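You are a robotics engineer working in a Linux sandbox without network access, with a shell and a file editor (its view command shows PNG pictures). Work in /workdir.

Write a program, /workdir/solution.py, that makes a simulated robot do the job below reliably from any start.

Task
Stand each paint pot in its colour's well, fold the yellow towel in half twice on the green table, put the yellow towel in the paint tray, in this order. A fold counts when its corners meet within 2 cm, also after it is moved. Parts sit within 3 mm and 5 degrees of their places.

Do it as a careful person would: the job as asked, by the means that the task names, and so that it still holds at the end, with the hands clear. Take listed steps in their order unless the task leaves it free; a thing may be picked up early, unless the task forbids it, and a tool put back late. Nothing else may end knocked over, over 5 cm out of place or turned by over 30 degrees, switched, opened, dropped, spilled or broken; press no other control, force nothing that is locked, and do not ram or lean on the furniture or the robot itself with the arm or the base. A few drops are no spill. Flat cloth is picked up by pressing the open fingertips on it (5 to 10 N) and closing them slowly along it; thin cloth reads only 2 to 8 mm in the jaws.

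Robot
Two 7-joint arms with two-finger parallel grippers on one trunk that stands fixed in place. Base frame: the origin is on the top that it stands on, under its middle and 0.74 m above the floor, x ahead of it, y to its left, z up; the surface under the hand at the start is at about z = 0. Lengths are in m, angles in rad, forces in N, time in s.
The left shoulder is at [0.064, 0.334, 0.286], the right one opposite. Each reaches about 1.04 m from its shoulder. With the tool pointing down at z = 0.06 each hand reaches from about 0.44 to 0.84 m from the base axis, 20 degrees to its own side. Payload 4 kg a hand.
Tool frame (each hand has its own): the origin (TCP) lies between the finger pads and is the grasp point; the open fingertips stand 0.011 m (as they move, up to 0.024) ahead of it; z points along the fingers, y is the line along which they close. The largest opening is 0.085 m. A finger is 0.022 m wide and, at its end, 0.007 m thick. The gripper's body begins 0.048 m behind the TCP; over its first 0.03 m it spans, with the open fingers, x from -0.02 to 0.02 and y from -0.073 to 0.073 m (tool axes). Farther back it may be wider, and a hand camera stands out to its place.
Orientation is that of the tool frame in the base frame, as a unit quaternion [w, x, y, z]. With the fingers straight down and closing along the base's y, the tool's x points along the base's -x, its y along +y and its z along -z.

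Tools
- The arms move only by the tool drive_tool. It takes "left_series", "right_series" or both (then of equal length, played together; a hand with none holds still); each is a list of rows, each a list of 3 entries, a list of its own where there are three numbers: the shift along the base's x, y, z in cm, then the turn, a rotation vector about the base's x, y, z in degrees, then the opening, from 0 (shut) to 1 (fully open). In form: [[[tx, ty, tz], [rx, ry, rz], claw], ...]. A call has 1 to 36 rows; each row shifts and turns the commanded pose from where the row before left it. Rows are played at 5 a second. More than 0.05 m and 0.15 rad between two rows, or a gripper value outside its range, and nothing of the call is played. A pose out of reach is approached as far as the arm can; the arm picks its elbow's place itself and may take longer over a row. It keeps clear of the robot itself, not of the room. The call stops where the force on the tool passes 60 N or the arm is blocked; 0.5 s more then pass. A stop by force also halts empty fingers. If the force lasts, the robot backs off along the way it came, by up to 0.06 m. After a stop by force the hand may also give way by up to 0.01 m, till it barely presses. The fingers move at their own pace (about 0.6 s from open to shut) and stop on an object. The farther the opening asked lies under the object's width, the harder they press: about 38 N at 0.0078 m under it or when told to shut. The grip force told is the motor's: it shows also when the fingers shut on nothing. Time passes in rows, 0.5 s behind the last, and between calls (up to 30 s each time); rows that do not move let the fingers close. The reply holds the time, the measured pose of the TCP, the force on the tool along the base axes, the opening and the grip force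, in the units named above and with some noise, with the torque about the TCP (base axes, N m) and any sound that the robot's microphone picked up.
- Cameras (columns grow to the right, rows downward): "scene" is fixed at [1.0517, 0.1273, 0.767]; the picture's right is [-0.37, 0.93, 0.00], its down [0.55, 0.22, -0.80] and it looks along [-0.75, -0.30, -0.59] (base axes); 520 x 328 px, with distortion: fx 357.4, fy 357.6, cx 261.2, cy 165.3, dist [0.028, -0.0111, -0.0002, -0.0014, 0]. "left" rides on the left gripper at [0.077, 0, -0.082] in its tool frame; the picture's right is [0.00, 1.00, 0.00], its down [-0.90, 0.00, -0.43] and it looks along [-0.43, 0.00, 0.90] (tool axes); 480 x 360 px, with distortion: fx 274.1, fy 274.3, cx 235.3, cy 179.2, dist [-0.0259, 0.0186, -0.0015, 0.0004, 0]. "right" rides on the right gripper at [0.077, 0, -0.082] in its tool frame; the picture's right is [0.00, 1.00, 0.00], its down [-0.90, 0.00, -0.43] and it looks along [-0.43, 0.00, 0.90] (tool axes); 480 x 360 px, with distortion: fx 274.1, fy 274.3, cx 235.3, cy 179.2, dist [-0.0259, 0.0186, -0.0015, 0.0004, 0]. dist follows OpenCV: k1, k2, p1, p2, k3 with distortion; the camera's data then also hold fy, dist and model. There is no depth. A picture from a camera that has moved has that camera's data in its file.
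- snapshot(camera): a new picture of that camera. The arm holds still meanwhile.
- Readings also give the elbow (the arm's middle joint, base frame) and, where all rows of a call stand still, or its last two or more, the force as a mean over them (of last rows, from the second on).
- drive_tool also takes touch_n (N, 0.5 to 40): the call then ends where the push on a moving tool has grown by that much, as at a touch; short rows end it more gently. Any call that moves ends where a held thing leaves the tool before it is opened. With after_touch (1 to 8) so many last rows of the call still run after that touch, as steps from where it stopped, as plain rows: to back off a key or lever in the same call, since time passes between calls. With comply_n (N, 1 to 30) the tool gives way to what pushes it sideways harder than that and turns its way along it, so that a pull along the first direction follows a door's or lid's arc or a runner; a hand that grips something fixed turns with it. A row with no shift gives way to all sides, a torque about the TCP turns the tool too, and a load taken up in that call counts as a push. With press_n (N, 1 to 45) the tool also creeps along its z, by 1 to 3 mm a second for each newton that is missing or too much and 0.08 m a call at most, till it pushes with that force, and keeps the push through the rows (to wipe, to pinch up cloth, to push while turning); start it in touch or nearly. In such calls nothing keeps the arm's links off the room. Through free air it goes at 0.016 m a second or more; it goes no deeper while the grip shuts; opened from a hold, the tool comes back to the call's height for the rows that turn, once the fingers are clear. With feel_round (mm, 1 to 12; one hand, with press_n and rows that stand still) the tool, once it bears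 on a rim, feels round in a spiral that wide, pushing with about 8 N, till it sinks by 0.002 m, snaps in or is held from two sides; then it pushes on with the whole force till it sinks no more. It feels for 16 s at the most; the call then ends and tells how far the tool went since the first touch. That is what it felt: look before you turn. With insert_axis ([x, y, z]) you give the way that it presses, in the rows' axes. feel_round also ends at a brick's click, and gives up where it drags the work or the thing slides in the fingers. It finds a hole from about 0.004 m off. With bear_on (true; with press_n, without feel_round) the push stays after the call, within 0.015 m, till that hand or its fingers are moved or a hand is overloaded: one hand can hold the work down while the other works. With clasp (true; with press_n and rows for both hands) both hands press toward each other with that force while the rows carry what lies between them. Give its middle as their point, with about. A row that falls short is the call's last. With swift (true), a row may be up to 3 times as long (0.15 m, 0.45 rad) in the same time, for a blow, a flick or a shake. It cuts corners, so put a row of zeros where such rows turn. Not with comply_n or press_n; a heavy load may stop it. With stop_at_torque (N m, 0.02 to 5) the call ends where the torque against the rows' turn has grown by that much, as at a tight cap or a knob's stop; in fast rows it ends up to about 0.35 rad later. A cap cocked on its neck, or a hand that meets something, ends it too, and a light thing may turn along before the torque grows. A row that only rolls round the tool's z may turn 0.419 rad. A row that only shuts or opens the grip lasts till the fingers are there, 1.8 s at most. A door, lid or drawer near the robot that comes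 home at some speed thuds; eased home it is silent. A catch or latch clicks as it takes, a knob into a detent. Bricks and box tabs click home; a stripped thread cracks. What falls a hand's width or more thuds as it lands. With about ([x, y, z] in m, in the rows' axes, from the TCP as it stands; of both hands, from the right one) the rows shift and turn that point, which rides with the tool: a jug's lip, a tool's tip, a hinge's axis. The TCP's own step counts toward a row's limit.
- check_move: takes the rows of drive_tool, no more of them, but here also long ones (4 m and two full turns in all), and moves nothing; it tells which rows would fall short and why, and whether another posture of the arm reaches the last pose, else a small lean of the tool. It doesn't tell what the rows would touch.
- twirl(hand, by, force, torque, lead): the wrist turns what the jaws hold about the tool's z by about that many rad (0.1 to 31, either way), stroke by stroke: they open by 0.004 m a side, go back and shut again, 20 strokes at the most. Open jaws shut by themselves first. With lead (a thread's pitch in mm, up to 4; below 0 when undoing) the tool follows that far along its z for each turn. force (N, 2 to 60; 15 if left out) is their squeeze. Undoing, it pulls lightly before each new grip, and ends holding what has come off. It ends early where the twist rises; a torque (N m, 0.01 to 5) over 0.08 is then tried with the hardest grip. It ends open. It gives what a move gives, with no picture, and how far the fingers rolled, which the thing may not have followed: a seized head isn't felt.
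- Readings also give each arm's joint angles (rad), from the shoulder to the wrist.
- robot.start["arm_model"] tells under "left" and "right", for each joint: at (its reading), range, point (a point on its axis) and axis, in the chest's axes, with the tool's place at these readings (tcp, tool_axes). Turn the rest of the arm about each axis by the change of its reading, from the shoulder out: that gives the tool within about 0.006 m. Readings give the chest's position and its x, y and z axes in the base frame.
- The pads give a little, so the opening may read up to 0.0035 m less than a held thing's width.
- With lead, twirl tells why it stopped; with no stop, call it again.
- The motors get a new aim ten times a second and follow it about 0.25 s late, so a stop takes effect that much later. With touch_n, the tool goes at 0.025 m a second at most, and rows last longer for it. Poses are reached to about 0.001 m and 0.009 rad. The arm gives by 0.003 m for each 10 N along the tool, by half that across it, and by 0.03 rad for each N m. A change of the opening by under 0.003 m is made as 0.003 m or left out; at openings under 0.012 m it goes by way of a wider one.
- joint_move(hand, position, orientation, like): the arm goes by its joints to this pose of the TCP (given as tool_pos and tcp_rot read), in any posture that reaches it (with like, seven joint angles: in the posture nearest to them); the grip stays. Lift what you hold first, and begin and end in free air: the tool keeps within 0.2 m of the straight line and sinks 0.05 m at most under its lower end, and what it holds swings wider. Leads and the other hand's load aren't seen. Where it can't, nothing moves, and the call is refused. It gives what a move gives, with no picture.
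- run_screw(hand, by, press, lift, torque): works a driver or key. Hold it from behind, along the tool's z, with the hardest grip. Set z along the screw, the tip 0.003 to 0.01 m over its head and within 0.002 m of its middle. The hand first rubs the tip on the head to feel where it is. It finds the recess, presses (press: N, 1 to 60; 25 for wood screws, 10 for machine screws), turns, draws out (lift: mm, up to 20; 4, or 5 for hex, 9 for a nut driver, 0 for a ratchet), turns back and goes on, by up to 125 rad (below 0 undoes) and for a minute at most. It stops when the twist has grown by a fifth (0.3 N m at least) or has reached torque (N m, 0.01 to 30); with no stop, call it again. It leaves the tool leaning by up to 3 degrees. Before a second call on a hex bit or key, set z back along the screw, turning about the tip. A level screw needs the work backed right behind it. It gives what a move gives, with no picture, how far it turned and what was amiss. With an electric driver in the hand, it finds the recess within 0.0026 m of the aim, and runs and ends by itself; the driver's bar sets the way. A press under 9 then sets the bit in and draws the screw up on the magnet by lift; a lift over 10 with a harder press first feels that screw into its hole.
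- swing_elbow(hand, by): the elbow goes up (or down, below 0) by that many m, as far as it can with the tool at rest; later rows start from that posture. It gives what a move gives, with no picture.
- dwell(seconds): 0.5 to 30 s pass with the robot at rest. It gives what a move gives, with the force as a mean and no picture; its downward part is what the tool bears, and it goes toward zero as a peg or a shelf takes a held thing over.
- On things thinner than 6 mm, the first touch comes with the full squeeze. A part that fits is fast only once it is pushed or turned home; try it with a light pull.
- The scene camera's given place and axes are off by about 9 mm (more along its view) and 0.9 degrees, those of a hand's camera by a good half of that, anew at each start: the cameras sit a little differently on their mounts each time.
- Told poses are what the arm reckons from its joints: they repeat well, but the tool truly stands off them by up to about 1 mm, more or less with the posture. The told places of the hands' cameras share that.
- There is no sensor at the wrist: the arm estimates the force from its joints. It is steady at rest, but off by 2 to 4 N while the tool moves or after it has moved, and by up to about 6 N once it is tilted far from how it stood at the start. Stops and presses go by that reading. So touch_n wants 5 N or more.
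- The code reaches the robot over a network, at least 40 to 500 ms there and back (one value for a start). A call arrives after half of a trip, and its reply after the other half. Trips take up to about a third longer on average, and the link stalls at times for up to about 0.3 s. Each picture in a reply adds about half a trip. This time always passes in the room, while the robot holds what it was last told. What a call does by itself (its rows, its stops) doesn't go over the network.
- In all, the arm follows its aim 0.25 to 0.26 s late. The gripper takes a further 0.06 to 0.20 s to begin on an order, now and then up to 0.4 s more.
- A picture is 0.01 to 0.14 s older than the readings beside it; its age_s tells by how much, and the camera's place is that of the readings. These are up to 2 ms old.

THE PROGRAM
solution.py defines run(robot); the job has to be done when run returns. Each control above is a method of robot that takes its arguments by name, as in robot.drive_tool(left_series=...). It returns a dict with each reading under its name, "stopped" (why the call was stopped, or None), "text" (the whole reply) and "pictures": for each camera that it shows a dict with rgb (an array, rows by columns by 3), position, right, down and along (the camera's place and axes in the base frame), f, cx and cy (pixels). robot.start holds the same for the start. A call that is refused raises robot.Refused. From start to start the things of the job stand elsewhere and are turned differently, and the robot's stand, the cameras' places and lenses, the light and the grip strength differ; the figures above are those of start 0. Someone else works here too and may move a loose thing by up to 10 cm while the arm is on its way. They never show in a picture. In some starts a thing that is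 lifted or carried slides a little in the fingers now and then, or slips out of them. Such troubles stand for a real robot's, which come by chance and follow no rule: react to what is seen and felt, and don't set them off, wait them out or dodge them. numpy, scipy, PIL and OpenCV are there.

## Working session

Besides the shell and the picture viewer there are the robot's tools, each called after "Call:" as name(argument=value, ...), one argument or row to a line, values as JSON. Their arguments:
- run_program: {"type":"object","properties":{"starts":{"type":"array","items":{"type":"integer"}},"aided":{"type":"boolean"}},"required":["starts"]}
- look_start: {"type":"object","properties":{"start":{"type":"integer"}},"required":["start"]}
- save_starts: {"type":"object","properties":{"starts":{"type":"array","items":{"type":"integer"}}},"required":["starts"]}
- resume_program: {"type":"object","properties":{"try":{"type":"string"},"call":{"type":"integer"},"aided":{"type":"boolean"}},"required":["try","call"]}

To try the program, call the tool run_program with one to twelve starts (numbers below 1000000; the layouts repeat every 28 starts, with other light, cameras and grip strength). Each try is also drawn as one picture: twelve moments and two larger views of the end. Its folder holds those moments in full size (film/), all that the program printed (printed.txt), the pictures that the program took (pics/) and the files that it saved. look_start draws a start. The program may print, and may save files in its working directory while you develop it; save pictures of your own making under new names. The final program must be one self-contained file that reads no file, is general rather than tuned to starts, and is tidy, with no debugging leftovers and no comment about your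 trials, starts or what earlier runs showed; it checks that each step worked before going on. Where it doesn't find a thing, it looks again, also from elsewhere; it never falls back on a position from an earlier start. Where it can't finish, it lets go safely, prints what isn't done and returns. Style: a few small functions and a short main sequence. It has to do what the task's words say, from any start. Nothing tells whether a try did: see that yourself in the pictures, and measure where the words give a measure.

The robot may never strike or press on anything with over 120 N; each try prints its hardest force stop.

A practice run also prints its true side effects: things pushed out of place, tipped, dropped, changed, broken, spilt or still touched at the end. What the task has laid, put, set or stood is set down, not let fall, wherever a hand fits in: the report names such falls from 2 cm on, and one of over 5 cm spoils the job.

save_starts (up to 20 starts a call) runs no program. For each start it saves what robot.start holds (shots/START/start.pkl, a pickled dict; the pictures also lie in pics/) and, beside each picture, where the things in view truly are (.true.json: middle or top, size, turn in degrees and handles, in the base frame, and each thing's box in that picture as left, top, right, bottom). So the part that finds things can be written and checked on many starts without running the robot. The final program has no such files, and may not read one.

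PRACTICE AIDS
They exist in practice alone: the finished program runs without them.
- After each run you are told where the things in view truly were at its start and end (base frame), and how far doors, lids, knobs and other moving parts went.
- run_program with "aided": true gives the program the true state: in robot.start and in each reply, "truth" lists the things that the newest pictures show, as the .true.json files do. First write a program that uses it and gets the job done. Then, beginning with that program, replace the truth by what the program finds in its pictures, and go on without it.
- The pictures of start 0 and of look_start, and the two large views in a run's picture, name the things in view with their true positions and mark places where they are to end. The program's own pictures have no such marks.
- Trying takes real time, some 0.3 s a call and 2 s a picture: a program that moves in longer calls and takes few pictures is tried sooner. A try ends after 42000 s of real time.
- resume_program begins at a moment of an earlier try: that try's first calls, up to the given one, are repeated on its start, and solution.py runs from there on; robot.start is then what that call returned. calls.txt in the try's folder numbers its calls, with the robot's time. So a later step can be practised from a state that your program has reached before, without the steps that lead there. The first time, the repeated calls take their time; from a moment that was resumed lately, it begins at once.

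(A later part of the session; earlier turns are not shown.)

```bash
cd /workdir; cat dev/p1_motion.py
```

```text
"""Stand the paint pots in their wells, fold the towel twice and lay it in the tray."""
from collections import namedtuple
from contextlib import suppress
from itertools import product

import cv2
import numpy as np
from scipy import ndimage
from scipy.optimize import least_squares
from scipy.spatial.transform import Rotation

# A pose is [x, y, z, yaw, tilt, roll] in m and degrees. At yaw 0 the fingers close along the base's y and
# the camera is on the -x side; tilt leans the hand about the closing line (below 0: to the camera's side), and
# roll leans it across that line.

HANDS, SIDE = ("left", "right"), {"left": 1, "right": -1}
SHOULDER = {"left": np.array([0.06, 0.33, 0.286]), "right": np.array([0.06, -0.33, 0.286])}
UPPER_ARM, FOREARM, HAND_LENGTH = 0.4208, 0.3143, 0.3095
FULL_GAP, TIP = 0.085, 0.024
TRAVEL_Z = 0.16


class GiveUp(Exception):
    """A step cannot be finished."""


# ---------------------------------------------------------------- small geometry

def wrap(degrees):
    return (degrees + 180.0) % 360.0 - 180.0


def unit(v):
    return v / np.maximum(np.linalg.norm(v, axis=-1, keepdims=True), 1e-9)


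def heading(v):
    return np.degrees(np.arctan2(v[..., 1], v[..., 0]))


def direction(degrees):
    return np.stack([np.cos(np.radians(degrees)), np.sin(np.radians(degrees))], -1)


def left_of(v):
    return np.stack([-v[..., 1], v[..., 0]], -1)


def distance(a, b):
    return np.linalg.norm(np.asarray(a) - np.asarray(b), axis=-1)


def angle(a, b):
    return np.degrees(np.arccos(np.clip(np.sum(a * b, -1), -1, 1)))


def pose_at(xy, z, yaw, tilt=0.0, roll=0.0):
    return np.array([xy[0], xy[1], z, yaw, tilt, roll], float)


def at_height(pose, z):
    return pose_at(pose, z, *pose[3:])


def lifted(pose, by):
    return at_height(pose, pose[2] + by)


def tool_axes(poses):
    """Rotation matrices whose columns are the tool's x, y and z."""
    turns = Rotation.from_euler("ZYX", np.reshape(poses[..., 3:], (-1, 3)), degrees=True)
    return turns.as_matrix().reshape(poses.shape[:-1] + (3, 3)) * [-1, 1, -1]


def tool_angles(axes, near):
    """Yaw, tilt and roll of a tool frame, with the yaw in the same turn as near."""
    angles = Rotation.from_matrix(axes * [-1, 1, -1]).as_euler("ZYX", degrees=True)
    angles[..., 0] = near + wrap(angles[..., 0] - near)
    return angles


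def finger_length(opening):
    """How far the fingertips stand ahead of the TCP; they swing back as they open."""
    return TIP - 0.053 * (1 - np.sqrt(1 - np.clip(0.746 * np.asarray(opening) - 0.088, 0, 1) ** 2))


def with_tips_at(poses, opening=0.0):
    """The poses that bring the fingertips, not the TCP, to the given places."""
    poses = np.array(poses, float)
    poses[..., :3] -= finger_length(opening) * tool_axes(poses)[..., 2]
    return poses


# ---------------------------------------------------------------- the arms' reach and room

def balls_along(a, b, count, radius):
    """Balls [x, y, z, r] on the line from a to b."""
    a, b = np.asarray(a, float)[..., None, :], np.asarray(b, float)[..., None, :]
    centres = a + (b - a) * np.linspace(0, 1, count)[:, None]
    return np.concatenate([centres, np.full(centres.shape[:-1] + (1,), radius)], -1)


TRUNK = np.vstack([balls_along([-0.008, 0, 0.1], [-0.17, 0, 0.9], 22, 0.028),
                   balls_along([-0.09, 0, 0.082], [0.04, 0, 0.082], 6, 0.034), [[0, 0, 0.02, 0.052]]]
                  + [balls_along(s * [1, 1, 0], s - [0, 0, 0.1], 6, 0.05) for s in SHOULDER.values()]
                  + [balls_along(s - [0, 0, 0.05], s, 2, 0.062) for s in SHOULDER.values()])


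def hand_balls(opening):
    """The hand in its tool frame: six balls for the fingers, then body, cameras and wrist."""
    half = opening * FULL_GAP / 2
    sides = [[0, half + 0.003, 0.013, 0.011], [0, half + 0.009, -0.01, 0.013], [0, half + 0.014, -0.036, 0.018],
             [0, 0.045, -0.07, 0.028], [0.06, 0.025, -0.17, 0.03]]
    middle = [[0.085, 0, -0.092, 0.028], [0, 0, -0.09, 0.04], [0, 0, -0.14, 0.047], [0, 0, -0.19, 0.047],
              [0, 0, -0.25, 0.05], [0, 0, -HAND_LENGTH, 0.06]]
    return np.array([[x, s * y, z, r] for x, y, z, r in sides for s in (1, -1)] + middle)


def carried(poses, local):
    """Points or balls of the tool frame in the base frame."""
    centres = poses[..., None, :3] + np.einsum("...ij,kj->...ki", tool_axes(poses), local[:, :3])
    return np.concatenate([centres, np.broadcast_to(local[:, 3:], centres.shape[:-1] + local[0, 3:].shape)], -1)


def posture(hand, poses):
    """Elbow, wrist and the least angle (degrees) that a joint has to spare, with the elbow up."""
    axes = tool_axes(poses)
    wrist = poses[..., :3] - HAND_LENGTH * axes[..., 2]
    reach = wrist - SHOULDER[hand]
    span = np.linalg.norm(reach, axis=-1)
    outward = unit(reach * [1, 1, 0])
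    lift = np.arcsin(reach[..., 2] / span) + np.arccos(
        np.clip((UPPER_ARM ** 2 + span ** 2 - FOREARM ** 2) / (2 * UPPER_ARM * span), -1, 1))
    elbow = SHOULDER[hand] + UPPER_ARM * (np.cos(lift)[..., None] * outward + np.sin(lift)[..., None] * [0, 0, 1])
    forearm = unit(wrist - elbow)
    hinge = unit(np.cross(forearm, axes[..., 2]))
    elbow_bend, wrist_bend = angle(unit(elbow - SHOULDER[hand]), forearm), angle(forearm, axes[..., 2])
    spare = [143 - elbow_bend, elbow_bend - 20, 114 - wrist_bend, wrist_bend - 12,
             166 - angle(hinge, -axes[..., 1]), 120 - angle(hinge, np.cross([0, 0, 1], outward)),
             165 - np.abs(heading(outward))]
    return elbow, wrist, np.min(spare, 0)


def arm_balls(hand, poses, opening, elbow=None):
    """Balls that cover the hand (first 16), the forearm (5) and the upper arm (5)."""
    planned_elbow, wrist, _ = posture(hand, poses)
    elbow = planned_elbow if elbow is None else elbow
    return np.concatenate([carried(poses, hand_balls(opening)),
                           balls_along(wrist + 0.2 * (elbow - wrist), elbow, 5, 0.055),
                           balls_along(elbow + 0.15 * (SHOULDER[hand] - elbow),
                                       elbow + 0.85 * (SHOULDER[hand] - elbow), 5, 0.055)], -2)


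def ball_gap(a, b):
    """The least gap between two sets of balls."""
    gaps = distance(a[..., :, None, :3], b[..., None, :, :3]) - a[..., :, None, 3] - b[..., None, :, 3]
    return gaps.min((-1, -2), initial=1.0)


class Rectangle:
    """A level rectangle: its middle, the heading of its own x and its half sizes."""

    def __init__(self, middle, yaw, half):
        self.middle, self.yaw, self.half = np.array(middle, float), float(yaw), np.array(half, float)
        self.axes = np.array([direction(self.yaw), direction(self.yaw + 90.0)])

    def local(self, xy):
        return (np.asarray(xy)[..., :2] - self.middle) @ self.axes.T

    def world(self, local):
        return self.middle + np.asarray(local) @ self.axes

    def place(self):
        return np.r_[self.middle, self.yaw]

    def corners(self):
        return self.world(self.half * [[-1, -1], [1, -1], [1, 1], [-1, 1]])

    def depth(self, xy):
        """How far inside the points lie; below 0 outside."""
        return (self.half - np.abs(self.local(xy))).min(-1)


class Arms:
    """Moves the hands, and keeps them off the trunk, each other, the wall and the things on the table."""

    def __init__(self, robot):
        self.robot = robot
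        self.reading = dict(robot.start)
        self.opening = {hand: min(1.0, self.gap(hand) / FULL_GAP) for hand in HANDS}
        self.table = None
        self.things = {}
        self.load = {}
        self.random = np.random.default_rng(0)

    def gap(self, hand):
        return self.reading[hand + "_finger_gap"]

    def pose(self, hand):
        """Where the hand is; its yaw is counted so that it follows the last joint without a jump."""
        w, x, y, z = self.reading[hand + "_tcp_rot"]
        axes, position = Rotation.from_quat([x, y, z, w]).as_matrix(), np.array(self.reading[hand + "_tool_pos"])
        last_joint = np.degrees(self.reading[hand + "_joint angles"][6]) * -SIDE[hand]
        bearing = heading(position - HAND_LENGTH * axes[:, 2] - SHOULDER[hand])
        return np.r_[position, tool_angles(axes, bearing + 180 + last_joint)]

    def tips(self, hand):
        pose = self.pose(hand)
        return pose[:3] + finger_length(self.opening[hand]) * tool_axes(pose)[:, 2]

    @staticmethod
    def bearing(hand, poses):
        return heading(poses[..., :3] - HAND_LENGTH * tool_axes(poses)[..., 2] - SHOULDER[hand])

    def twist(self, hand, poses):
        """How far the last joint is turned from its middle."""
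        return wrap(poses[..., 3] - self.bearing(hand, poses) - 180)

    def unwound(self, hand, pose):
        """The same pose with the yaw that the last joint can take."""
        return pose_at(pose, pose[2], self.bearing(hand, pose) + 180 + self.twist(hand, pose), *pose[4:])

    def room(self, hand, poses, opening=None, ignore=(), other=None):
        """For each pose the least clearance in m; a joint near its end counts 1 mm a degree.

        other gives the other hand's poses; by default it stays where it is, with False it is left out."""
        poses = np.atleast_2d(poses)
        balls = arm_balls(hand, poses, self.opening[hand] if opening is None else opening)
        gaps = [posture(hand, poses)[2] / 1000, ball_gap(balls[:, :21], TRUNK) - 0.005,
                ball_gap(balls[:, :14], balls[:, 21:]), (balls[:, 6:, 2] - balls[:, 6:, 3]).min(1) - 0.012]
        partner = other_hand(hand)
        if other is None:
            elbow = np.array(self.reading[partner + "_elbow"])
            gaps.append(ball_gap(balls, arm_balls(partner, self.pose(partner), self.opening[partner], elbow)) - 0.02)
        elif other is not False:
            gaps.append(ball_gap(balls, arm_balls(partner, np.atleast_2d(other), self.opening[partner])) - 0.01)
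        things = [b for name, b in self.things.items() if name not in ignore]
        if things:
            gaps.append(ball_gap(balls[:, :16], np.vstack(things)))
        if hand in self.load:
            gaps.append(ball_gap(carried(poses, self.load[hand]), np.vstack(things + [TRUNK])))
        if self.table is not None:
            sill = np.where(balls[..., 2] - balls[..., 3] < 0.14, 0.045, 0.005)
            local = self.table.local(balls)
            gaps.append((local[..., 0] + self.table.half[0] - balls[..., 3] - sill).min(1))
            gaps.append((self.table.half[1] + 0.25 - np.abs(local[..., 1])).min(1))
        return np.min(gaps, 0)

    def line(self, start, goal, count):
        return start + (goal - start) * np.linspace(0, 1, count + 1)[1:, None]

    def arc(self, hand, start, goal):
        """Poses from start to goal that swing about the arm's own foot."""
        ends = np.array([start, goal])
        offset = ends[:, :2] - SHOULDER[hand][:2]
        ends[:, 0], ends[:, 1] = np.linalg.norm(offset, axis=1), heading(offset)
        change = np.abs(ends[1] - ends[0])
        length = np.linalg.norm([change[0], change[2], np.radians(change[1]) * ends[:, 0].max()])
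        poses = self.line(ends[0], ends[1], int(max(length / 0.048, np.linalg.norm(change[3:]) / 7.5)) + 1)
        poses[:, :2] = SHOULDER[hand][:2] + poses[:, :1] * direction(poses[:, 1])
        return poses

    def route(self, hand, goal, lowest=TRAVEL_Z):
        """A clear way to goal: up, round about at a safe height, and down."""
        start, goal = self.pose(hand), self.unwound(hand, goal)
        first, last = at_height(start, max(start[2], lowest)), at_height(goal, max(goal[2], lowest))
        rise = self.line(start, first, int(np.ceil((first[2] - start[2]) / 0.048)))
        fall = self.line(last, goal, int(np.ceil((last[2] - goal[2]) / 0.048)))
        allowed = min(0.0, self.room(hand, np.array([start, first, last])).min() - 0.003)
        found, trees = [np.vstack([first, self.arc(hand, first, last)])], ([first[None]], [last[None]])
        if self.room(hand, found[0]).min() < allowed:
            found = []
            for attempt in range(500):
                via = self.via(hand, first, last, lowest)
                out, back = [self.grow(hand, tree, via, allowed) for tree in trees]
                if out is not None and back is not None:
                    found.append(np.vstack([out, back[-2::-1]]))
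                if len(found) * attempt > 150:
                    break
        if found:
            return np.vstack([rise, min(found, key=lambda path: len(path) + 100 * path[:, 2].mean())[1:], fall])
        return None

    def grow(self, hand, tree, via, allowed):
        """Leads the tree's root, else the path in it that ends nearest, on to via; None where that is not clear."""
        nearest = min(tree, key=lambda path: distance(path[-1, :4] / [1, 1, 1, 400], via[:4] / [1, 1, 1, 400]))
        for stem in tree[:1] + [nearest] * (nearest is not tree[0]):
            leg = self.arc(hand, stem[-1], via)
            if self.room(hand, leg).min() >= allowed:
                tree.append(np.vstack([stem, leg]))
                return tree[-1]
        return None

    def via(self, hand, start, goal, lowest):
        pose = start + (goal - start) * self.random.uniform(0.05, 0.95)
        swing = heading(pose[:2] - SHOULDER[hand][:2]) + self.random.normal(0, 20)
        xy = SHOULDER[hand][:2] + self.random.uniform(0.15, 0.55) * direction(swing)
        return self.unwound(hand, pose_at(xy, lowest + 0.28 * self.random.uniform() ** 3,
                                          pose[3] + self.random.normal(0, 30), *pose[4:] * self.random.uniform()))

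    def play(self, paths, openings=None, **options):
        """Drives the hands through lists of poses, a row for each; returns why it stopped, if it did."""
        count = max(len(path) for path in paths.values())
        series, stopped = {}, None
        for hand, path in paths.items():
            path = np.vstack([self.pose(hand), path] + [path[-1:]] * (count - len(path)))
            grips = np.broadcast_to((openings or {}).get(hand, self.opening[hand]), count)
            turns = Rotation.from_matrix(tool_axes(path))
            shifts, turns = 100 * np.diff(path[:, :3], axis=0), (turns[1:] * turns[:-1].inv()).as_rotvec(degrees=True)
            series[hand] = [[shift.round(3).tolist(), turn.round(3).tolist(), float(grip)]
                            for shift, turn, grip in zip(shifts, turns, grips)]
        for row in range(0, count, 36):
            reply = self.robot.drive_tool(**{h + "_series": s[row:row + 36] for h, s in series.items()}, **options)
            self.reading.update(reply)
            self.opening.update({hand: rows[row:row + 36][-1][2] for hand, rows in series.items()})
            stopped = reply["stopped"] or next((key for key in reply if "out of reach" in key), None)
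            if stopped:
                break
        return stopped

    def straight(self, stops, step=0.045):
        """Rows along straight lines through each hand's stops, the hands keeping time with each other."""
        chains = {h: np.array([self.pose(h)] + [self.unwound(h, p) for p in poses]) for h, poses in stops.items()}
        changes = np.abs([np.diff(chain, axis=0) for chain in chains.values()])
        counts = np.maximum(np.linalg.norm(changes[..., :3], axis=-1) / step,
                            changes[..., 3:].sum(-1) / 8.4).max(0).astype(int) + 1
        return {hand: np.vstack([self.line(a, b, n) for a, b, n in zip(chain, chain[1:], counts)])
                for hand, chain in chains.items()}

    def leaning(self, hand, tips, yaw, aside):
        """The fingertips at a place, the hand leaning aside (degrees, [x, y]) and along its arm as the joints need."""
        leans = aside + np.outer(sorted(range(-48, 61, 3), key=abs), -unit(tips[:2] - SHOULDER[hand][:2]))
        turns = Rotation.from_rotvec(np.c_[left_of(leans), np.zeros(len(leans))], degrees=True)
        axes = turns.as_matrix() @ tool_axes(pose_at(tips, 0, yaw))
        poses = with_tips_at(np.c_[np.tile(tips, (len(leans), 1)), tool_angles(axes, yaw)])
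        return poses[np.argmax(np.minimum(posture(hand, poses)[2], 8))]

    def pair_room(self, paths):
        return min(self.room(h, path, other=paths.get(other_hand(h))).min() for h, path in paths.items())

    def move(self, hand, *stops, step=0.045, opening=None, **options):
        return self.play(self.straight({hand: stops}, step), None if opening is None else {hand: opening}, **options)

    def grip(self, openings):
        return self.play(self.straight({hand: [self.pose(hand)] for hand in openings}), openings)

    def travel(self, hand, goal, opening=None, lowest=TRAVEL_Z):
        path = self.route(hand, goal, lowest)
        if path is None:
            return "no clear way"
        return self.play({hand: path}, None if opening is None else {hand: opening})

    def untwist(self, hand):
        """Brings the elbow back over the arm's foot when it has drifted aside."""
        if abs(self.reading[hand + "_joint angles"][2]) < 0.45 or self.tips(hand)[2] < 0.07:
            return
        pose, side = self.pose(hand), SIDE[hand]
        (elbow, wrist, _), bearing = posture(hand, pose), self.bearing(hand, pose)
        upper, fore = unit(elbow - SHOULDER[hand]), unit(wrist - elbow)
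        like = np.radians([-side * bearing, 90 - angle(upper[:2], direction(bearing)), 0, angle(upper, fore), 0,
                           angle(fore, tool_axes(pose)[:, 2]), -side * self.twist(hand, pose)])
        with suppress(self.robot.Refused):
            self.reading.update(self.robot.joint_move(hand=hand, position=self.reading[hand + "_tool_pos"],
                                                      orientation=self.reading[hand + "_tcp_rot"], like=like.tolist()))

    def go(self, hand, goal, opening=None, lowest=TRAVEL_Z):
        """Takes an empty hand to goal with the other one out of its way; returns why it did not get there."""
        self.rest(other_hand(hand))
        self.untwist(hand)
        stopped = self.travel(hand, goal, opening, lowest)
        if stopped:
            self.travel(hand, self.rest_pose(hand))
            self.untwist(hand)
            stopped = self.travel(hand, goal, opening, lowest)
        return stopped

    def rest_pose(self, hand):
        """Out of the other arm's way, to its own side."""
        side = SIDE[hand]
        poses = np.array([pose_at(SHOULDER[hand][:2] + reach * direction(side * swing), 0.28, side * swing + 180)
                          for swing in (65, 50, 35, 20, 5) for reach in (0.33, 0.27)])
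        return poses[np.argmax(self.room(hand, poses, other=False) > 0.004)]

    def rest(self, hand):
        if distance(self.pose(hand)[:3], self.rest_pose(hand)[:3]) > 0.05:
            self.travel(hand, self.rest_pose(hand))
            self.untwist(hand)


def other_hand(hand):
    return HANDS[1 - HANDS.index(hand)]
```

```bash
cd /workdir; cat dev/p3_pots.py
```

```text
# ---------------------------------------------------------------- looking about

CAMERA, SIGHT = np.array([0.077, 0.0, -0.082]), np.array([-0.29, 0.0, 0.957])
BALL = unit(np.array([p for p in np.ndindex(3, 3, 3) if p != (1, 1, 1)]) - 1.0)


def view_pose(arms, hand, xy, height, twist=None):
    """The cost and pose for seeing xy from a height, with the last joint near twist; (inf, None) without one."""
    poses = np.array([pose_at(xy, 0, yaw, tilt) for yaw in range(0, 360, 15) for tilt in (0, 12, -12, 25, -25, 38, 50)])
    axes = tool_axes(poses)
    sight = axes @ SIGHT
    poses[:, :3] += sight * height / sight[:, 2:] - axes @ CAMERA
    if twist is None:
        twist = arms.twist(hand, arms.pose(hand))
    costs = np.abs(poses[:, 4]) / 12 + np.abs(arms.twist(hand, poses) - twist) / 60
    costs[arms.room(hand, poses, 1.0, other=arms.rest_pose(other_hand(hand))) < 0.006] = np.inf
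    return (costs.min(), poses[np.argmin(costs)]) if np.isfinite(costs.min()) else (np.inf, None)


class Eyes:
    """Looks through the cameras and keeps what they have shown of the tray and the pots."""

    def __init__(self, arms):
        self.arms = arms
        self.mounts = {camera: np.zeros(6) for camera in HANDS + ("scene",)}
        self.balance = {camera: (0, 0, 5) for camera in self.mounts}
        self.tray = self.palette = None
        self.pots, self.seated = {}, set()
        self.hand = HANDS[0]

    def robot_parts(self, camera):
        """Convex bodies for the parts of the robot that may stand in a camera's way."""
        arms, balls, fingers = self.arms, [TRUNK], []
        for hand in HANDS:
            pose, half = arms.pose(hand), arms.gap(hand) / 2
            own = arm_balls(hand, pose, arms.opening[hand], np.array(arms.reading[hand + "_elbow"]))
            balls.append(own[21:] if hand == camera else own)
            tip = finger_length(2 * half / FULL_GAP) + 0.001
            boxes = (0.012, [half - 0.0005, half + 0.011], [-0.02, tip]), (0.02, [half, 0.075], [-0.06, -0.012])
            fingers += [carried(pose, np.array([[x, side * y, z] for x in (-wide, wide) for y in ys for z in zs]))
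                        for side in (1, -1) for wide, ys, zs in boxes]
        return fingers + [ball[:3] + ball[3] * BALL for ball in np.vstack(balls)]

    def picture(self, camera):
        data = self.arms.robot.snapshot(camera=camera)["pictures"][camera]
        picture = Picture(data, self.mounts[camera], self.robot_parts(camera), self.balance[camera])
        self.balance[camera] = picture.balance
        return picture

    def look(self, xy, height, hands=HANDS, twist=None):
        """A hand camera's picture of a place, or None where no hand gets a view of it."""
        views = [(*view_pose(self.arms, hand, xy, height, twist), hand) for hand in hands]
        for _, pose, hand in sorted(views, key=lambda view: view[0] + (view[2] != self.hand)):
            if pose is not None and not self.arms.go(hand, pose, 1.0):
                self.hand = hand
                return self.picture(hand)
        return None

    def find_workplace(self):
        """Finds table and tray roughly in the scene camera's picture."""
        for attempt in range(3):
            picture = self.picture("scene")
            table_score, self.arms.table = find_table(picture)
            tray_score, self.tray = find_tray(picture, Rectangle(self.arms.table.middle, 0, [0.5, 0.5]),
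                                              range(0, 360, 5), 0.006, self.seated)
            self.note_towel(picture)
            if table_score > 0.25 and tray_score > 0.4 - 0.1 * attempt:
                return
            self.arms.rest(HANDS[attempt % 2])
        raise GiveUp("the green table with the paint tray was not found")

    def tray_in(self, picture):
        """The share of the tray's edges that a picture shows, and the place where they fit best."""
        around = Rectangle(self.tray.middle, 0, [0.11, 0.11])
        trays = [find_tray(picture, around, self.tray.yaw + flip + np.arange(-12, 13, 1.5), 0.002, self.seated)[1]
                 for flip in (0, 180)]
        fits = [fit_edges(lambda numbers: [tray_edges(picture, numbers, self.seated)], tray.place(),
                          np.array([0.01, 0.01, 3]), (5, 3)) for tray in trays + [self.tray]]
        return best_of((share * (count > 90), place) for place, share, count in fits)

    def calibrate(self):
        """Measures the tray, the table's front edge and how the hand cameras sit; False if the tray was not seen."""
        views, guesses = [], [self.tray.place()]
        for hand in sorted(HANDS, key=lambda hand: distance(SHOULDER[hand][:2], self.tray.middle)):
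            for twist, along in ((0, 0.02), (-110, -0.04), (110, 0.09)):
                picture = self.look(self.tray.world([along, -0.06]), 0.33, [hand], twist)
                share, place = (0, None) if picture is None else self.tray_in(picture)
                if picture is not None:
                    views.append((hand, picture))
                if share > 0.3:
                    self.tray = Rectangle(place[:2], place[2], TRAY_HALF)
        pictures = [picture for _, picture in views]

        def model(numbers):
            mounts = dict(zip(HANDS, numbers[3:].reshape(2, 6)))
            return [tray_edges(picture.remount(mounts[hand]), numbers[:3], self.seated) for hand, picture in views]

        guesses += [np.r_[self.tray.world(slip * (WELLS[1] - WELLS[0])), self.tray.yaw] for slip in (0, -1, 1)]
        spread = np.r_[0.01, 0.01, 2, np.tile([0.001, 0.001] + [0.0015] * 4, 2)]
        fits = [fit_edges(model, np.r_[guess, np.zeros(12)], spread, (10, 7, 5, 3, 2, 2)) for guess in guesses if views]
        share, numbers = best_of((share, numbers) for numbers, share, _ in fits)
        if share < 0.6:
            return False
        model(numbers)
        self.tray = Rectangle(numbers[:2], numbers[2], TRAY_HALF)
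        self.mounts.update(zip(HANDS, numbers[3:].reshape(2, 6)))
        if self.palette is None:
            self.read_labels(pictures)
        self.measure_front_edge(pictures)
        return True

    def survey(self):
        """Finds table, tray and towel, and the pots that are in view meanwhile."""
        for attempt in range(3):
            if attempt or self.tray is None:
                self.find_workplace()
            if self.calibrate():
                break
        else:
            raise GiveUp("the hand cameras did not find the paint tray")
        heap = self.arms.things["towel"]
        picture = self.look(heap[:, :2].mean(0), 0.4) if len(heap) else None
        if picture is not None:
            self.note_towel(picture)
            self.note_pots(picture)

    def read_labels(self, pictures):
        points = raised(self.tray.world(LABELS[:, None] + [[-0.007, 0], [0, 0], [0.007, 0]]), TRAY_TOP)
        colours, seen = map(np.array, zip(*[picture.look_at(points) for picture in pictures]))
        if not seen.any((0, 2)).all():
            raise GiveUp("not all the wells' colours could be seen")
        self.palette = np.array([np.median(colours[:, k][seen[:, k]], 0) for k in range(len(WELLS))])

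    def measure_front_edge(self, pictures):
        """Shifts and turns the table to where the green ends in these pictures."""
        table, ends = self.arms.table, []
        grid = np.mgrid[-0.5:0.5:0.01, -0.07:0.07:0.001].transpose(1, 2, 0)[..., ::-1] + [TABLE_HALF[0], 0]
        for picture in pictures:
            colours, seen = picture.look_at(raised(table.world(grid), 0))
            green = is_green(colours) & seen
            last = np.maximum(grid.shape[1] - 1 - np.argmax(ndimage.binary_opening(green, np.ones((1, 6)))[:, ::-1], 1), 0)
            ends += [grid[row, k] for row, k in enumerate(last) if k < grid.shape[1] - 8 and seen[row, k:k + 8].all()]
        if len(ends) > 20:
            x, y = np.transpose(ends)
            slope, shift = least_squares(lambda line: line[0] * y + line[1] - x, [0, np.median(x)], loss="cauchy",
                                         f_scale=0.002).x
            self.arms.table = Rectangle(table.world([shift + 0.001 - TABLE_HALF[0], 0]),
                                        table.yaw - np.degrees(slope), TABLE_HALF)

    def follow_tray(self, picture):
        """Measures the tray anew in a close picture; False if it is no longer where it stood."""
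        place, share, count = fit_edges(lambda numbers: [tray_edges(picture, numbers, self.seated)], self.tray.place(),
                                        np.array([0.004, 0.004, 0.3]), (9, 4, 2))
        found = share > 0.5 and count > 20
        if found:
            self.tray = Rectangle(place[:2], place[2], TRAY_HALF)
            for number in self.seated:
                self.keep(number, self.well(number))
        return found

    def well(self, number):
        """A pot as it stands in its well."""
        return Pot(raised(self.tray.world(WELLS[number]), TRAY_FLOOR + POT_HEIGHT / 2))

    def note_towel(self, picture):
        """Keeps the hands off the heap that the towel lies in."""
        grid = self.arms.table.world(plan_grid(self.arms.table, 0.003))
        colours, seen = picture.look_at(raised(grid, 0.025))
        heap = largest_patch(ndimage.binary_closing(is_yellow(colours) & seen & (self.tray.depth(grid) < 0), iterations=4))
        depth = ndimage.distance_transform_edt(heap)[::8, ::8] * 0.003
        radii = np.minimum(0.02 + 0.7 * depth[depth > 0], 0.085)
        self.arms.things["towel"] = np.c_[raised(grid[::8, ::8][depth > 0], 0), radii]

    def masks(self, picture):
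        """The pots' colours in a picture, without the label and the well that share each."""
        masks = pot_masks(picture, self.palette)
        for number, (label, well) in enumerate(zip(LABELS, WELLS)):
            shapes = [Rectangle(label, 0, LABEL_HALF + 0.002).corners()]
            if number not in self.seated:
                shapes.append(well + (WELL_RADIUS + 0.002) * direction(np.arange(0, 360, 30)))
            for shape in shapes:
                masks[number][:, picture.shadow(raised(self.tray.world(shape), TRAY_TOP))] = False
        return masks

    def keep(self, number, pot):
        """Notes where a pot is, or with None that it is not known."""
        self.pots.pop(number, None), self.arms.things.pop(number, None)
        if pot is not None:
            self.pots[number], self.arms.things[number] = pot, pot.balls()

    def fallen(self):
        """The known pots that do not stand on the table."""
        return {number for number, pot in self.pots.items() if pot.axis[2] < 0.95 or self.tray.depth(pot.middle) > 0
                or pot.middle[2] > POT_HEIGHT / 2 + 0.006}

    def confirm(self, number, picture):
        """True if a close picture shows the standing pot, which is then measured in it with its neighbours."""
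        if number in self.note_pots(picture):
            return True
        score, pot = fit_pot([(picture, self.masks(picture)[number])], upright, self.pots[number].middle[:2],
                             [0.004] * 2, 0.005)
        self.keep(number, pot)
        return score > 0.35

    def check_seated(self, numbers, picture):
        """Counts these pots as seated where a picture shows them in their wells; True if all are."""
        self.seated.update(numbers)
        self.follow_tray(picture)
        masks = self.masks(picture)
        for number in numbers:
            well = self.well(number)
            score, pot = fit_pot([(picture, masks[number])], lambda shift: Pot(well.middle + raised(shift, 0)), [0, 0],
                                 [0.004] * 2, 0.004, POT_HEIGHT)
            self.keep(number, well)
            if score < 0.25 or distance(pot.middle, well.middle) > 0.003:
                self.seated.remove(number)
                self.keep(number, None)
        return self.seated.issuperset(numbers)

    def note_pots(self, picture):
        """Notes the pots that stand on the table in a picture; gives their numbers."""
        masks, found = self.masks(picture), []
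        for number in set(range(len(WELLS))) - self.seated - self.fallen():
            score, pot = standing_pot(picture, masks[number], self.arms.table)
            if score > 0.45 and self.tray.depth(pot.middle) < 0:
                self.keep(number, pot)
                found.append(number)
        return found

    def inspect(self, number, xy):
        """Measures a pot that may have fallen over near xy from two sides; None if it is not there."""
        first = self.look(xy, 0.24)
        if first is None or not colour_patches(first, self.masks(first)[number], self.arms.table):
            return None
        twist = self.arms.twist(self.hand, self.arms.pose(self.hand))
        second = self.look(xy, 0.24, [self.hand], twist - np.copysign(120, twist)) or first
        views = [(picture, self.masks(picture)[number]) for picture in (first, second)]
        patches = [colour_patches(*view, self.arms.table) for view in views]
        crossings = sorted((crossing(first.position, a, second.position, b) for a in patches[0] for b in patches[1]),
                           key=lambda pair: pair[0])
        score, pot = best_of(fallen_pot(views, middle) for miss, middle in crossings[:3]
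                             if miss < 0.012 and -0.01 < middle[2] < 0.11)
        return pot if score > 0.35 else None

    def found_in_wells(self, numbers):
        picture = self.look(self.tray.world(WELLS[numbers].mean(0)), 0.23 + 0.015 * len(numbers))
        return picture is not None and self.check_seated(numbers, picture)

    def search(self, number, near=None):
        """Looks for a pot near where it was, then where the scene camera shows its colour, then all over the table."""
        self.keep(number, None)
        if near is not None and not (self.tray.depth(near) > 0 and self.found_in_wells([number])):
            self.keep(number, self.inspect(number, near))
        if number in self.pots:
            return
        scene, table = self.picture("scene"), self.arms.table
        hints = [middle[:2] for middle in colour_patches(scene, pot_masks(scene, self.palette)[number], table)
                 if self.tray.depth(middle) < 0.0]
        places = [table.world([x, y]) for y in (-0.45, -0.15, 0.15, 0.45) for x in (0.22, 0.0, -0.2)]
        suspects = []
        for xy in hints[:3] + sorted(places, key=lambda xy: 0 if near is None else distance(xy, near)):
            picture = self.look(xy, 0.34)
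            if picture is not None:
                if number in self.note_pots(picture):
                    return
                masks = self.masks(picture)[number]
                suspects += [(overlap(picture, masks, Pot(middle)), middle[:2])
                             for middle in colour_patches(picture, masks, table)]
        self.found_in_wells([number])
        for _, xy in sorted(suspects, key=lambda suspect: -suspect[0])[:4]:
            if number not in self.pots:
                self.keep(number, self.inspect(number, xy))


# ---------------------------------------------------------------- the pots

POT_OPENING, POT_GRIP, CARRY_HEIGHT = 0.62, 0.3, 0.062
Move = namedtuple("Move", "cost hand take put target")


def holding_poses(pot, yaws):
    """Poses that hold a pot by its lid, and for each how far the hand leans against the pot's axis."""
    yaws, against = [grid.ravel() for grid in np.meshgrid(yaws, np.arange(-168, 181, 12))]
    tilts = wrap(against + np.degrees(np.arctan2(direction(yaws) @ pot.axis[:2], pot.axis[2])))
    poses = np.c_[np.tile(pot.rim(POT_HEIGHT - LID_HEIGHT / 2, 0, 0), (len(yaws), 1)), yaws, tilts, 0 * yaws]
    poses[:, :3] -= 0.01 * tool_axes(poses)[..., 2]
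    lowest = pot.hull()[:, 2].min() + 0.004 + TIP * np.cos(np.radians(tilts)) + 0.011 * np.abs(np.sin(np.radians(tilts)))
    poses[:, 2] = np.maximum(poses[:, 2], lowest)
    return poses[np.abs(tilts) <= 61], against[np.abs(tilts) <= 61]


def holds(arms, number, pot, yaws=None):
    """The best way to hold a pot at a place, as (cost, pose), for each hand and lean against the pot's axis."""
    if yaws is None:
        yaws = np.arange(0, 360, 15) if abs(pot.axis[2]) > 0.99 else heading(pot.axis) + np.array([0, 180])
    (poses, against), best = holding_poses(pot, yaws), {}
    for hand in HANDS:
        resting = arms.rest_pose(other_hand(hand))
        room = np.min([arms.room(hand, poses + [0, 0, rise, 0, 0, 0], POT_OPENING, [number], resting)
                       for rise in (0, 0.03, CARRY_HEIGHT)], 0)
        costs = (np.abs(poses[:, 4]) / 12 + 400 * np.maximum(0.012 - room, 0) + np.abs(arms.twist(hand, poses)) / 90
                 + distance(poses[:, :2], SHOULDER[hand][:2]))
        for k in sorted(np.flatnonzero(room > 0.001), key=lambda k: -costs[k]):
            best[hand, against[k]] = costs[k], poses[k]
    return best


def transfer(takes, puts, target):
    """The cheapest move that takes and puts with the same grip."""
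    return min((Move(takes[key][0] + puts[key][0], key[0], takes[key][1], puts[key][1], target)
                for key in takes if key in puts), key=lambda move: move.cost, default=None)


def free_spots(arms, eyes, number):
    """Places on the table with room for a pot, the nearest to it first."""
    spots = arms.table.world(plan_grid(arms.table, 0.05).reshape(-1, 2))
    others = np.vstack([TRUNK] + [balls for name, balls in arms.things.items() if name != number])
    clear = ball_gap(raised(raised(spots, 0.02), 0.02)[:, None], others) > 0.035
    spots = spots[clear & (arms.table.depth(spots) > 0.07) & (eyes.tray.depth(spots) < -0.06)]
    return spots[np.argsort(distance(spots, eyes.pots[number].middle[:2]))]


def plan_move(arms, eyes, number):
    """Into the well if one grip can do that, else upright to a handier spot, else laid so that it can be stood up."""
    pot, well = eyes.pots[number], eyes.well(number)
    takes, at_well = holds(arms, number, pot), holds(arms, number, well, eyes.tray.yaw + np.array([0, 180]))
    direct = transfer(takes, at_well, well) if pot.axis[2] > 0.9 else None
    if direct or not takes:
        return direct

    def by_way_of(stops, onward):
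        ways = []
        for stop in stops:
            there = holds(arms, number, stop)
            first = transfer(takes, there, stop)
            second = first and transfer(there, onward(stop), None)
            if second:
                ways.append(first._replace(cost=first.cost + second.cost + 10 * distance(stop.middle, pot.middle)))
            if len(ways) == 8:
                break
        return min(ways, key=lambda way: way.cost, default=None)

    spots = free_spots(arms, eyes, number)
    return by_way_of((upright(spot) for spot in spots), lambda stop: at_well) or by_way_of(
        (Pot(raised(spot, LID_RADIUS), axis) for spot in spots[:20] for axis in raised(direction(np.r_[:360:45]), 0)),
        lambda stop: holds(arms, number, upright(stop.middle[:2])))


def in_hand(pot, pose):
    axes = tool_axes(pose)
    return Pot((pot.middle - pose[:3]) @ axes, pot.axis @ axes)


def held_at(held, pose):
    axes = tool_axes(pose)
    return Pot(pose[:3] + axes @ held.middle, axes @ held.axis)


def pose_for(held, target, near):
    """The pose close to near that brings a held pot onto target."""
    turn = Rotation.align_vectors([target.axis], [held_at(held, near).axis])[0].as_matrix()
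    pose = np.r_[near[:3], tool_angles(turn @ tool_axes(near), near[3])]
    pose[:3] += target.middle - held_at(held, pose).middle
    return pose


def measure_held(picture, held, pose):
    """How the pot sits in the hand now; it may have slid or turned between the pads."""
    lid, down = held.rim(POT_HEIGHT - LID_HEIGHT / 2, 0, 0), -tool_axes(pose)[2]
    scale = picture.focal[0] / distance(held_at(held, pose).middle, picture.position)

    def slid(numbers):
        turn = Rotation.from_rotvec(raised(numbers[3:], 0)).as_matrix()
        return Pot(lid + turn @ (held.middle - lid) + numbers[:3], turn @ held.axis)

    def fit(guess, spread, play):
        numbers, share, count = fit_edges(lambda values: [held_at(slid(values), pose).edges(picture, steepest=6)], guess,
                                          np.array(spread), np.maximum(np.array([play, 0.003, 0.001]) * scale, 2))
        return share * count, slid(numbers)

    score, pot = fit(np.zeros(5), [0.0007] * 3 + [0.01] * 2, 0.002)
    other_score, other = best_of(fit(np.r_[drop * down, 0, turn], [0.002, 0.001, 0.003, 0.04, 0.08], 0.003)
                                 for drop in (0, 0.004, 0.008, -0.004) for turn in (0, -0.2, 0.2))
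    return other if other_score > 1.2 * score else pot


def holding_pot(arms, hand):
    return 0.0275 < arms.gap(hand) < 0.038


def let_go(arms, hand):
    arms.load.pop(hand, None)
    arms.grip({hand: POT_OPENING})
    arms.move(hand, lifted(arms.pose(hand), CARRY_HEIGHT), step=0.03)


def reach_pot(arms, eyes, number):
    """Brings an open hand over a pot and makes sure that it is there; gives the planned move, or None."""
    for _ in range(4):
        if number not in eyes.pots:
            eyes.search(number)
        move = plan_move(arms, eyes, number) if number in eyes.pots.keys() - eyes.seated else None
        if move is None or arms.go(move.hand, lifted(move.take, CARRY_HEIGHT), POT_OPENING, 0.12):
            return None
        expected, eyes.hand = eyes.pots[number].middle, move.hand
        if number in eyes.fallen():
            return move
        if not eyes.confirm(number, eyes.picture(move.hand)):
            eyes.search(number, expected[:2])
            continue
        shift = eyes.pots[number].middle - expected
        move.take[:3] += shift
        if np.linalg.norm(shift) < 0.015 and arms.room(move.hand, move.take, None, [number], False)[0] > -0.003:
            return move
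    return None


def lower_pot(arms, hand, goal, height):
    """Lines the pot up at a height over goal and lowers it till it touches; True if it came all the way down."""
    arms.move(hand, lifted(goal, height + 0.02), lifted(goal, height + 0.001), step=0.03)
    arms.move(hand, lifted(goal, height))
    arms.move(hand, lifted(goal, -0.003), step=0.005, touch_n=10)
    return arms.pose(hand)[2] - goal[2] < 0.007


def put_pot(arms, eyes, number, move, gripped):
    """Carries the held pot to the move's target and sets it down; False if it is not there in the end."""
    hand, target = move.hand, move.target
    into_well = eyes.tray.depth(target.middle) > 0
    hovers = [lifted(move.put, CARRY_HEIGHT) + np.r_[aside * into_well * eyes.tray.axes[1], 0, 0, 0, 0]
              for aside in (0.055, -0.055, 0)]
    hover = next((pose for pose in hovers if arms.room(hand, pose)[0] > 0), hovers[-1])
    for attempt in range(3):
        if arms.travel(hand, hover, lowest=hover[2]) or not holding_pot(arms, hand):
            return False
        picture = eyes.picture(hand)
        held = measure_held(picture, gripped, arms.pose(hand))
        picture.hide([held_at(held, arms.pose(hand)).hull(0.003)])
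        if into_well:
            if not eyes.follow_tray(picture):
                return False
            target = eyes.well(number)
        goal = pose_for(held, target, move.put)
        down = lower_pot(arms, hand, goal, TRAY_TOP if into_well else 0.01)
        if into_well and attempt and not down and holding_pot(arms, hand):
            arms.play({hand: np.array([arms.pose(hand)] * 3)}, press_n=8, feel_round=3, insert_axis=[0, 0, -1])
            down = arms.pose(hand)[2] - goal[2] < 0.007
        if down and holding_pot(arms, hand):
            let_go(arms, hand)
            eyes.keep(number, target)
            if into_well:
                eyes.check_seated([number], eyes.picture(hand))
            elif number in eyes.fallen():
                eyes.search(number, target.middle[:2])
            return number in eyes.seated or not into_well
    return False


def move_pot(arms, eyes, number):
    """Moves a pot one step towards its well; False if that did not work."""
    move = reach_pot(arms, eyes, number)
    if move is None:
        return False
    hand, pot = move.hand, eyes.pots[number]
    arms.move(hand, lifted(move.take, 0.03), step=0.02)
    arms.move(hand, move.take, step=0.005, touch_n=10)
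    if distance(arms.pose(hand)[:3], move.take[:3]) < 0.006:
        arms.grip({hand: POT_GRIP})
    taken_at = arms.pose(hand)
    if holding_pot(arms, hand):
        held = in_hand(pot, taken_at)
        held.middle[1] = held.axis[1] = 0
        arms.load[hand] = held.balls()
        eyes.keep(number, None)
        if put_pot(arms, eyes, number, move, held):
            return True
    astray = holding_pot(arms, hand)
    if astray and not arms.travel(hand, lifted(taken_at, 0.03), lowest=taken_at[2] + CARRY_HEIGHT):
        lower_pot(arms, hand, taken_at, 0.01)
    let_go(arms, hand)
    near = arms.pose(hand)[:2]
    if astray:
        eyes.survey()
    eyes.search(number, near)
    return False


def fill_wells(arms, eyes):
    """Stands every pot in its well, starting at the robot's end of the row."""
    effort = np.zeros(len(WELLS))
    while True:
        if len(eyes.seated) == len(WELLS):
            eyes.found_in_wells([5, 6, 7, 8])
            eyes.found_in_wells([0, 1, 2, 3, 4])
        waiting = [number for number in range(len(WELLS)) if number not in eyes.seated]
        if not waiting:
            return
        number = min(waiting, key=lambda k: int(effort[k]))
        if effort[number] >= 4:
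            raise GiveUp(f"{len(waiting)} of the pots could not be stood in their wells")
        effort[number] += 0.15 if move_pot(arms, eyes, number) else 0.5
```

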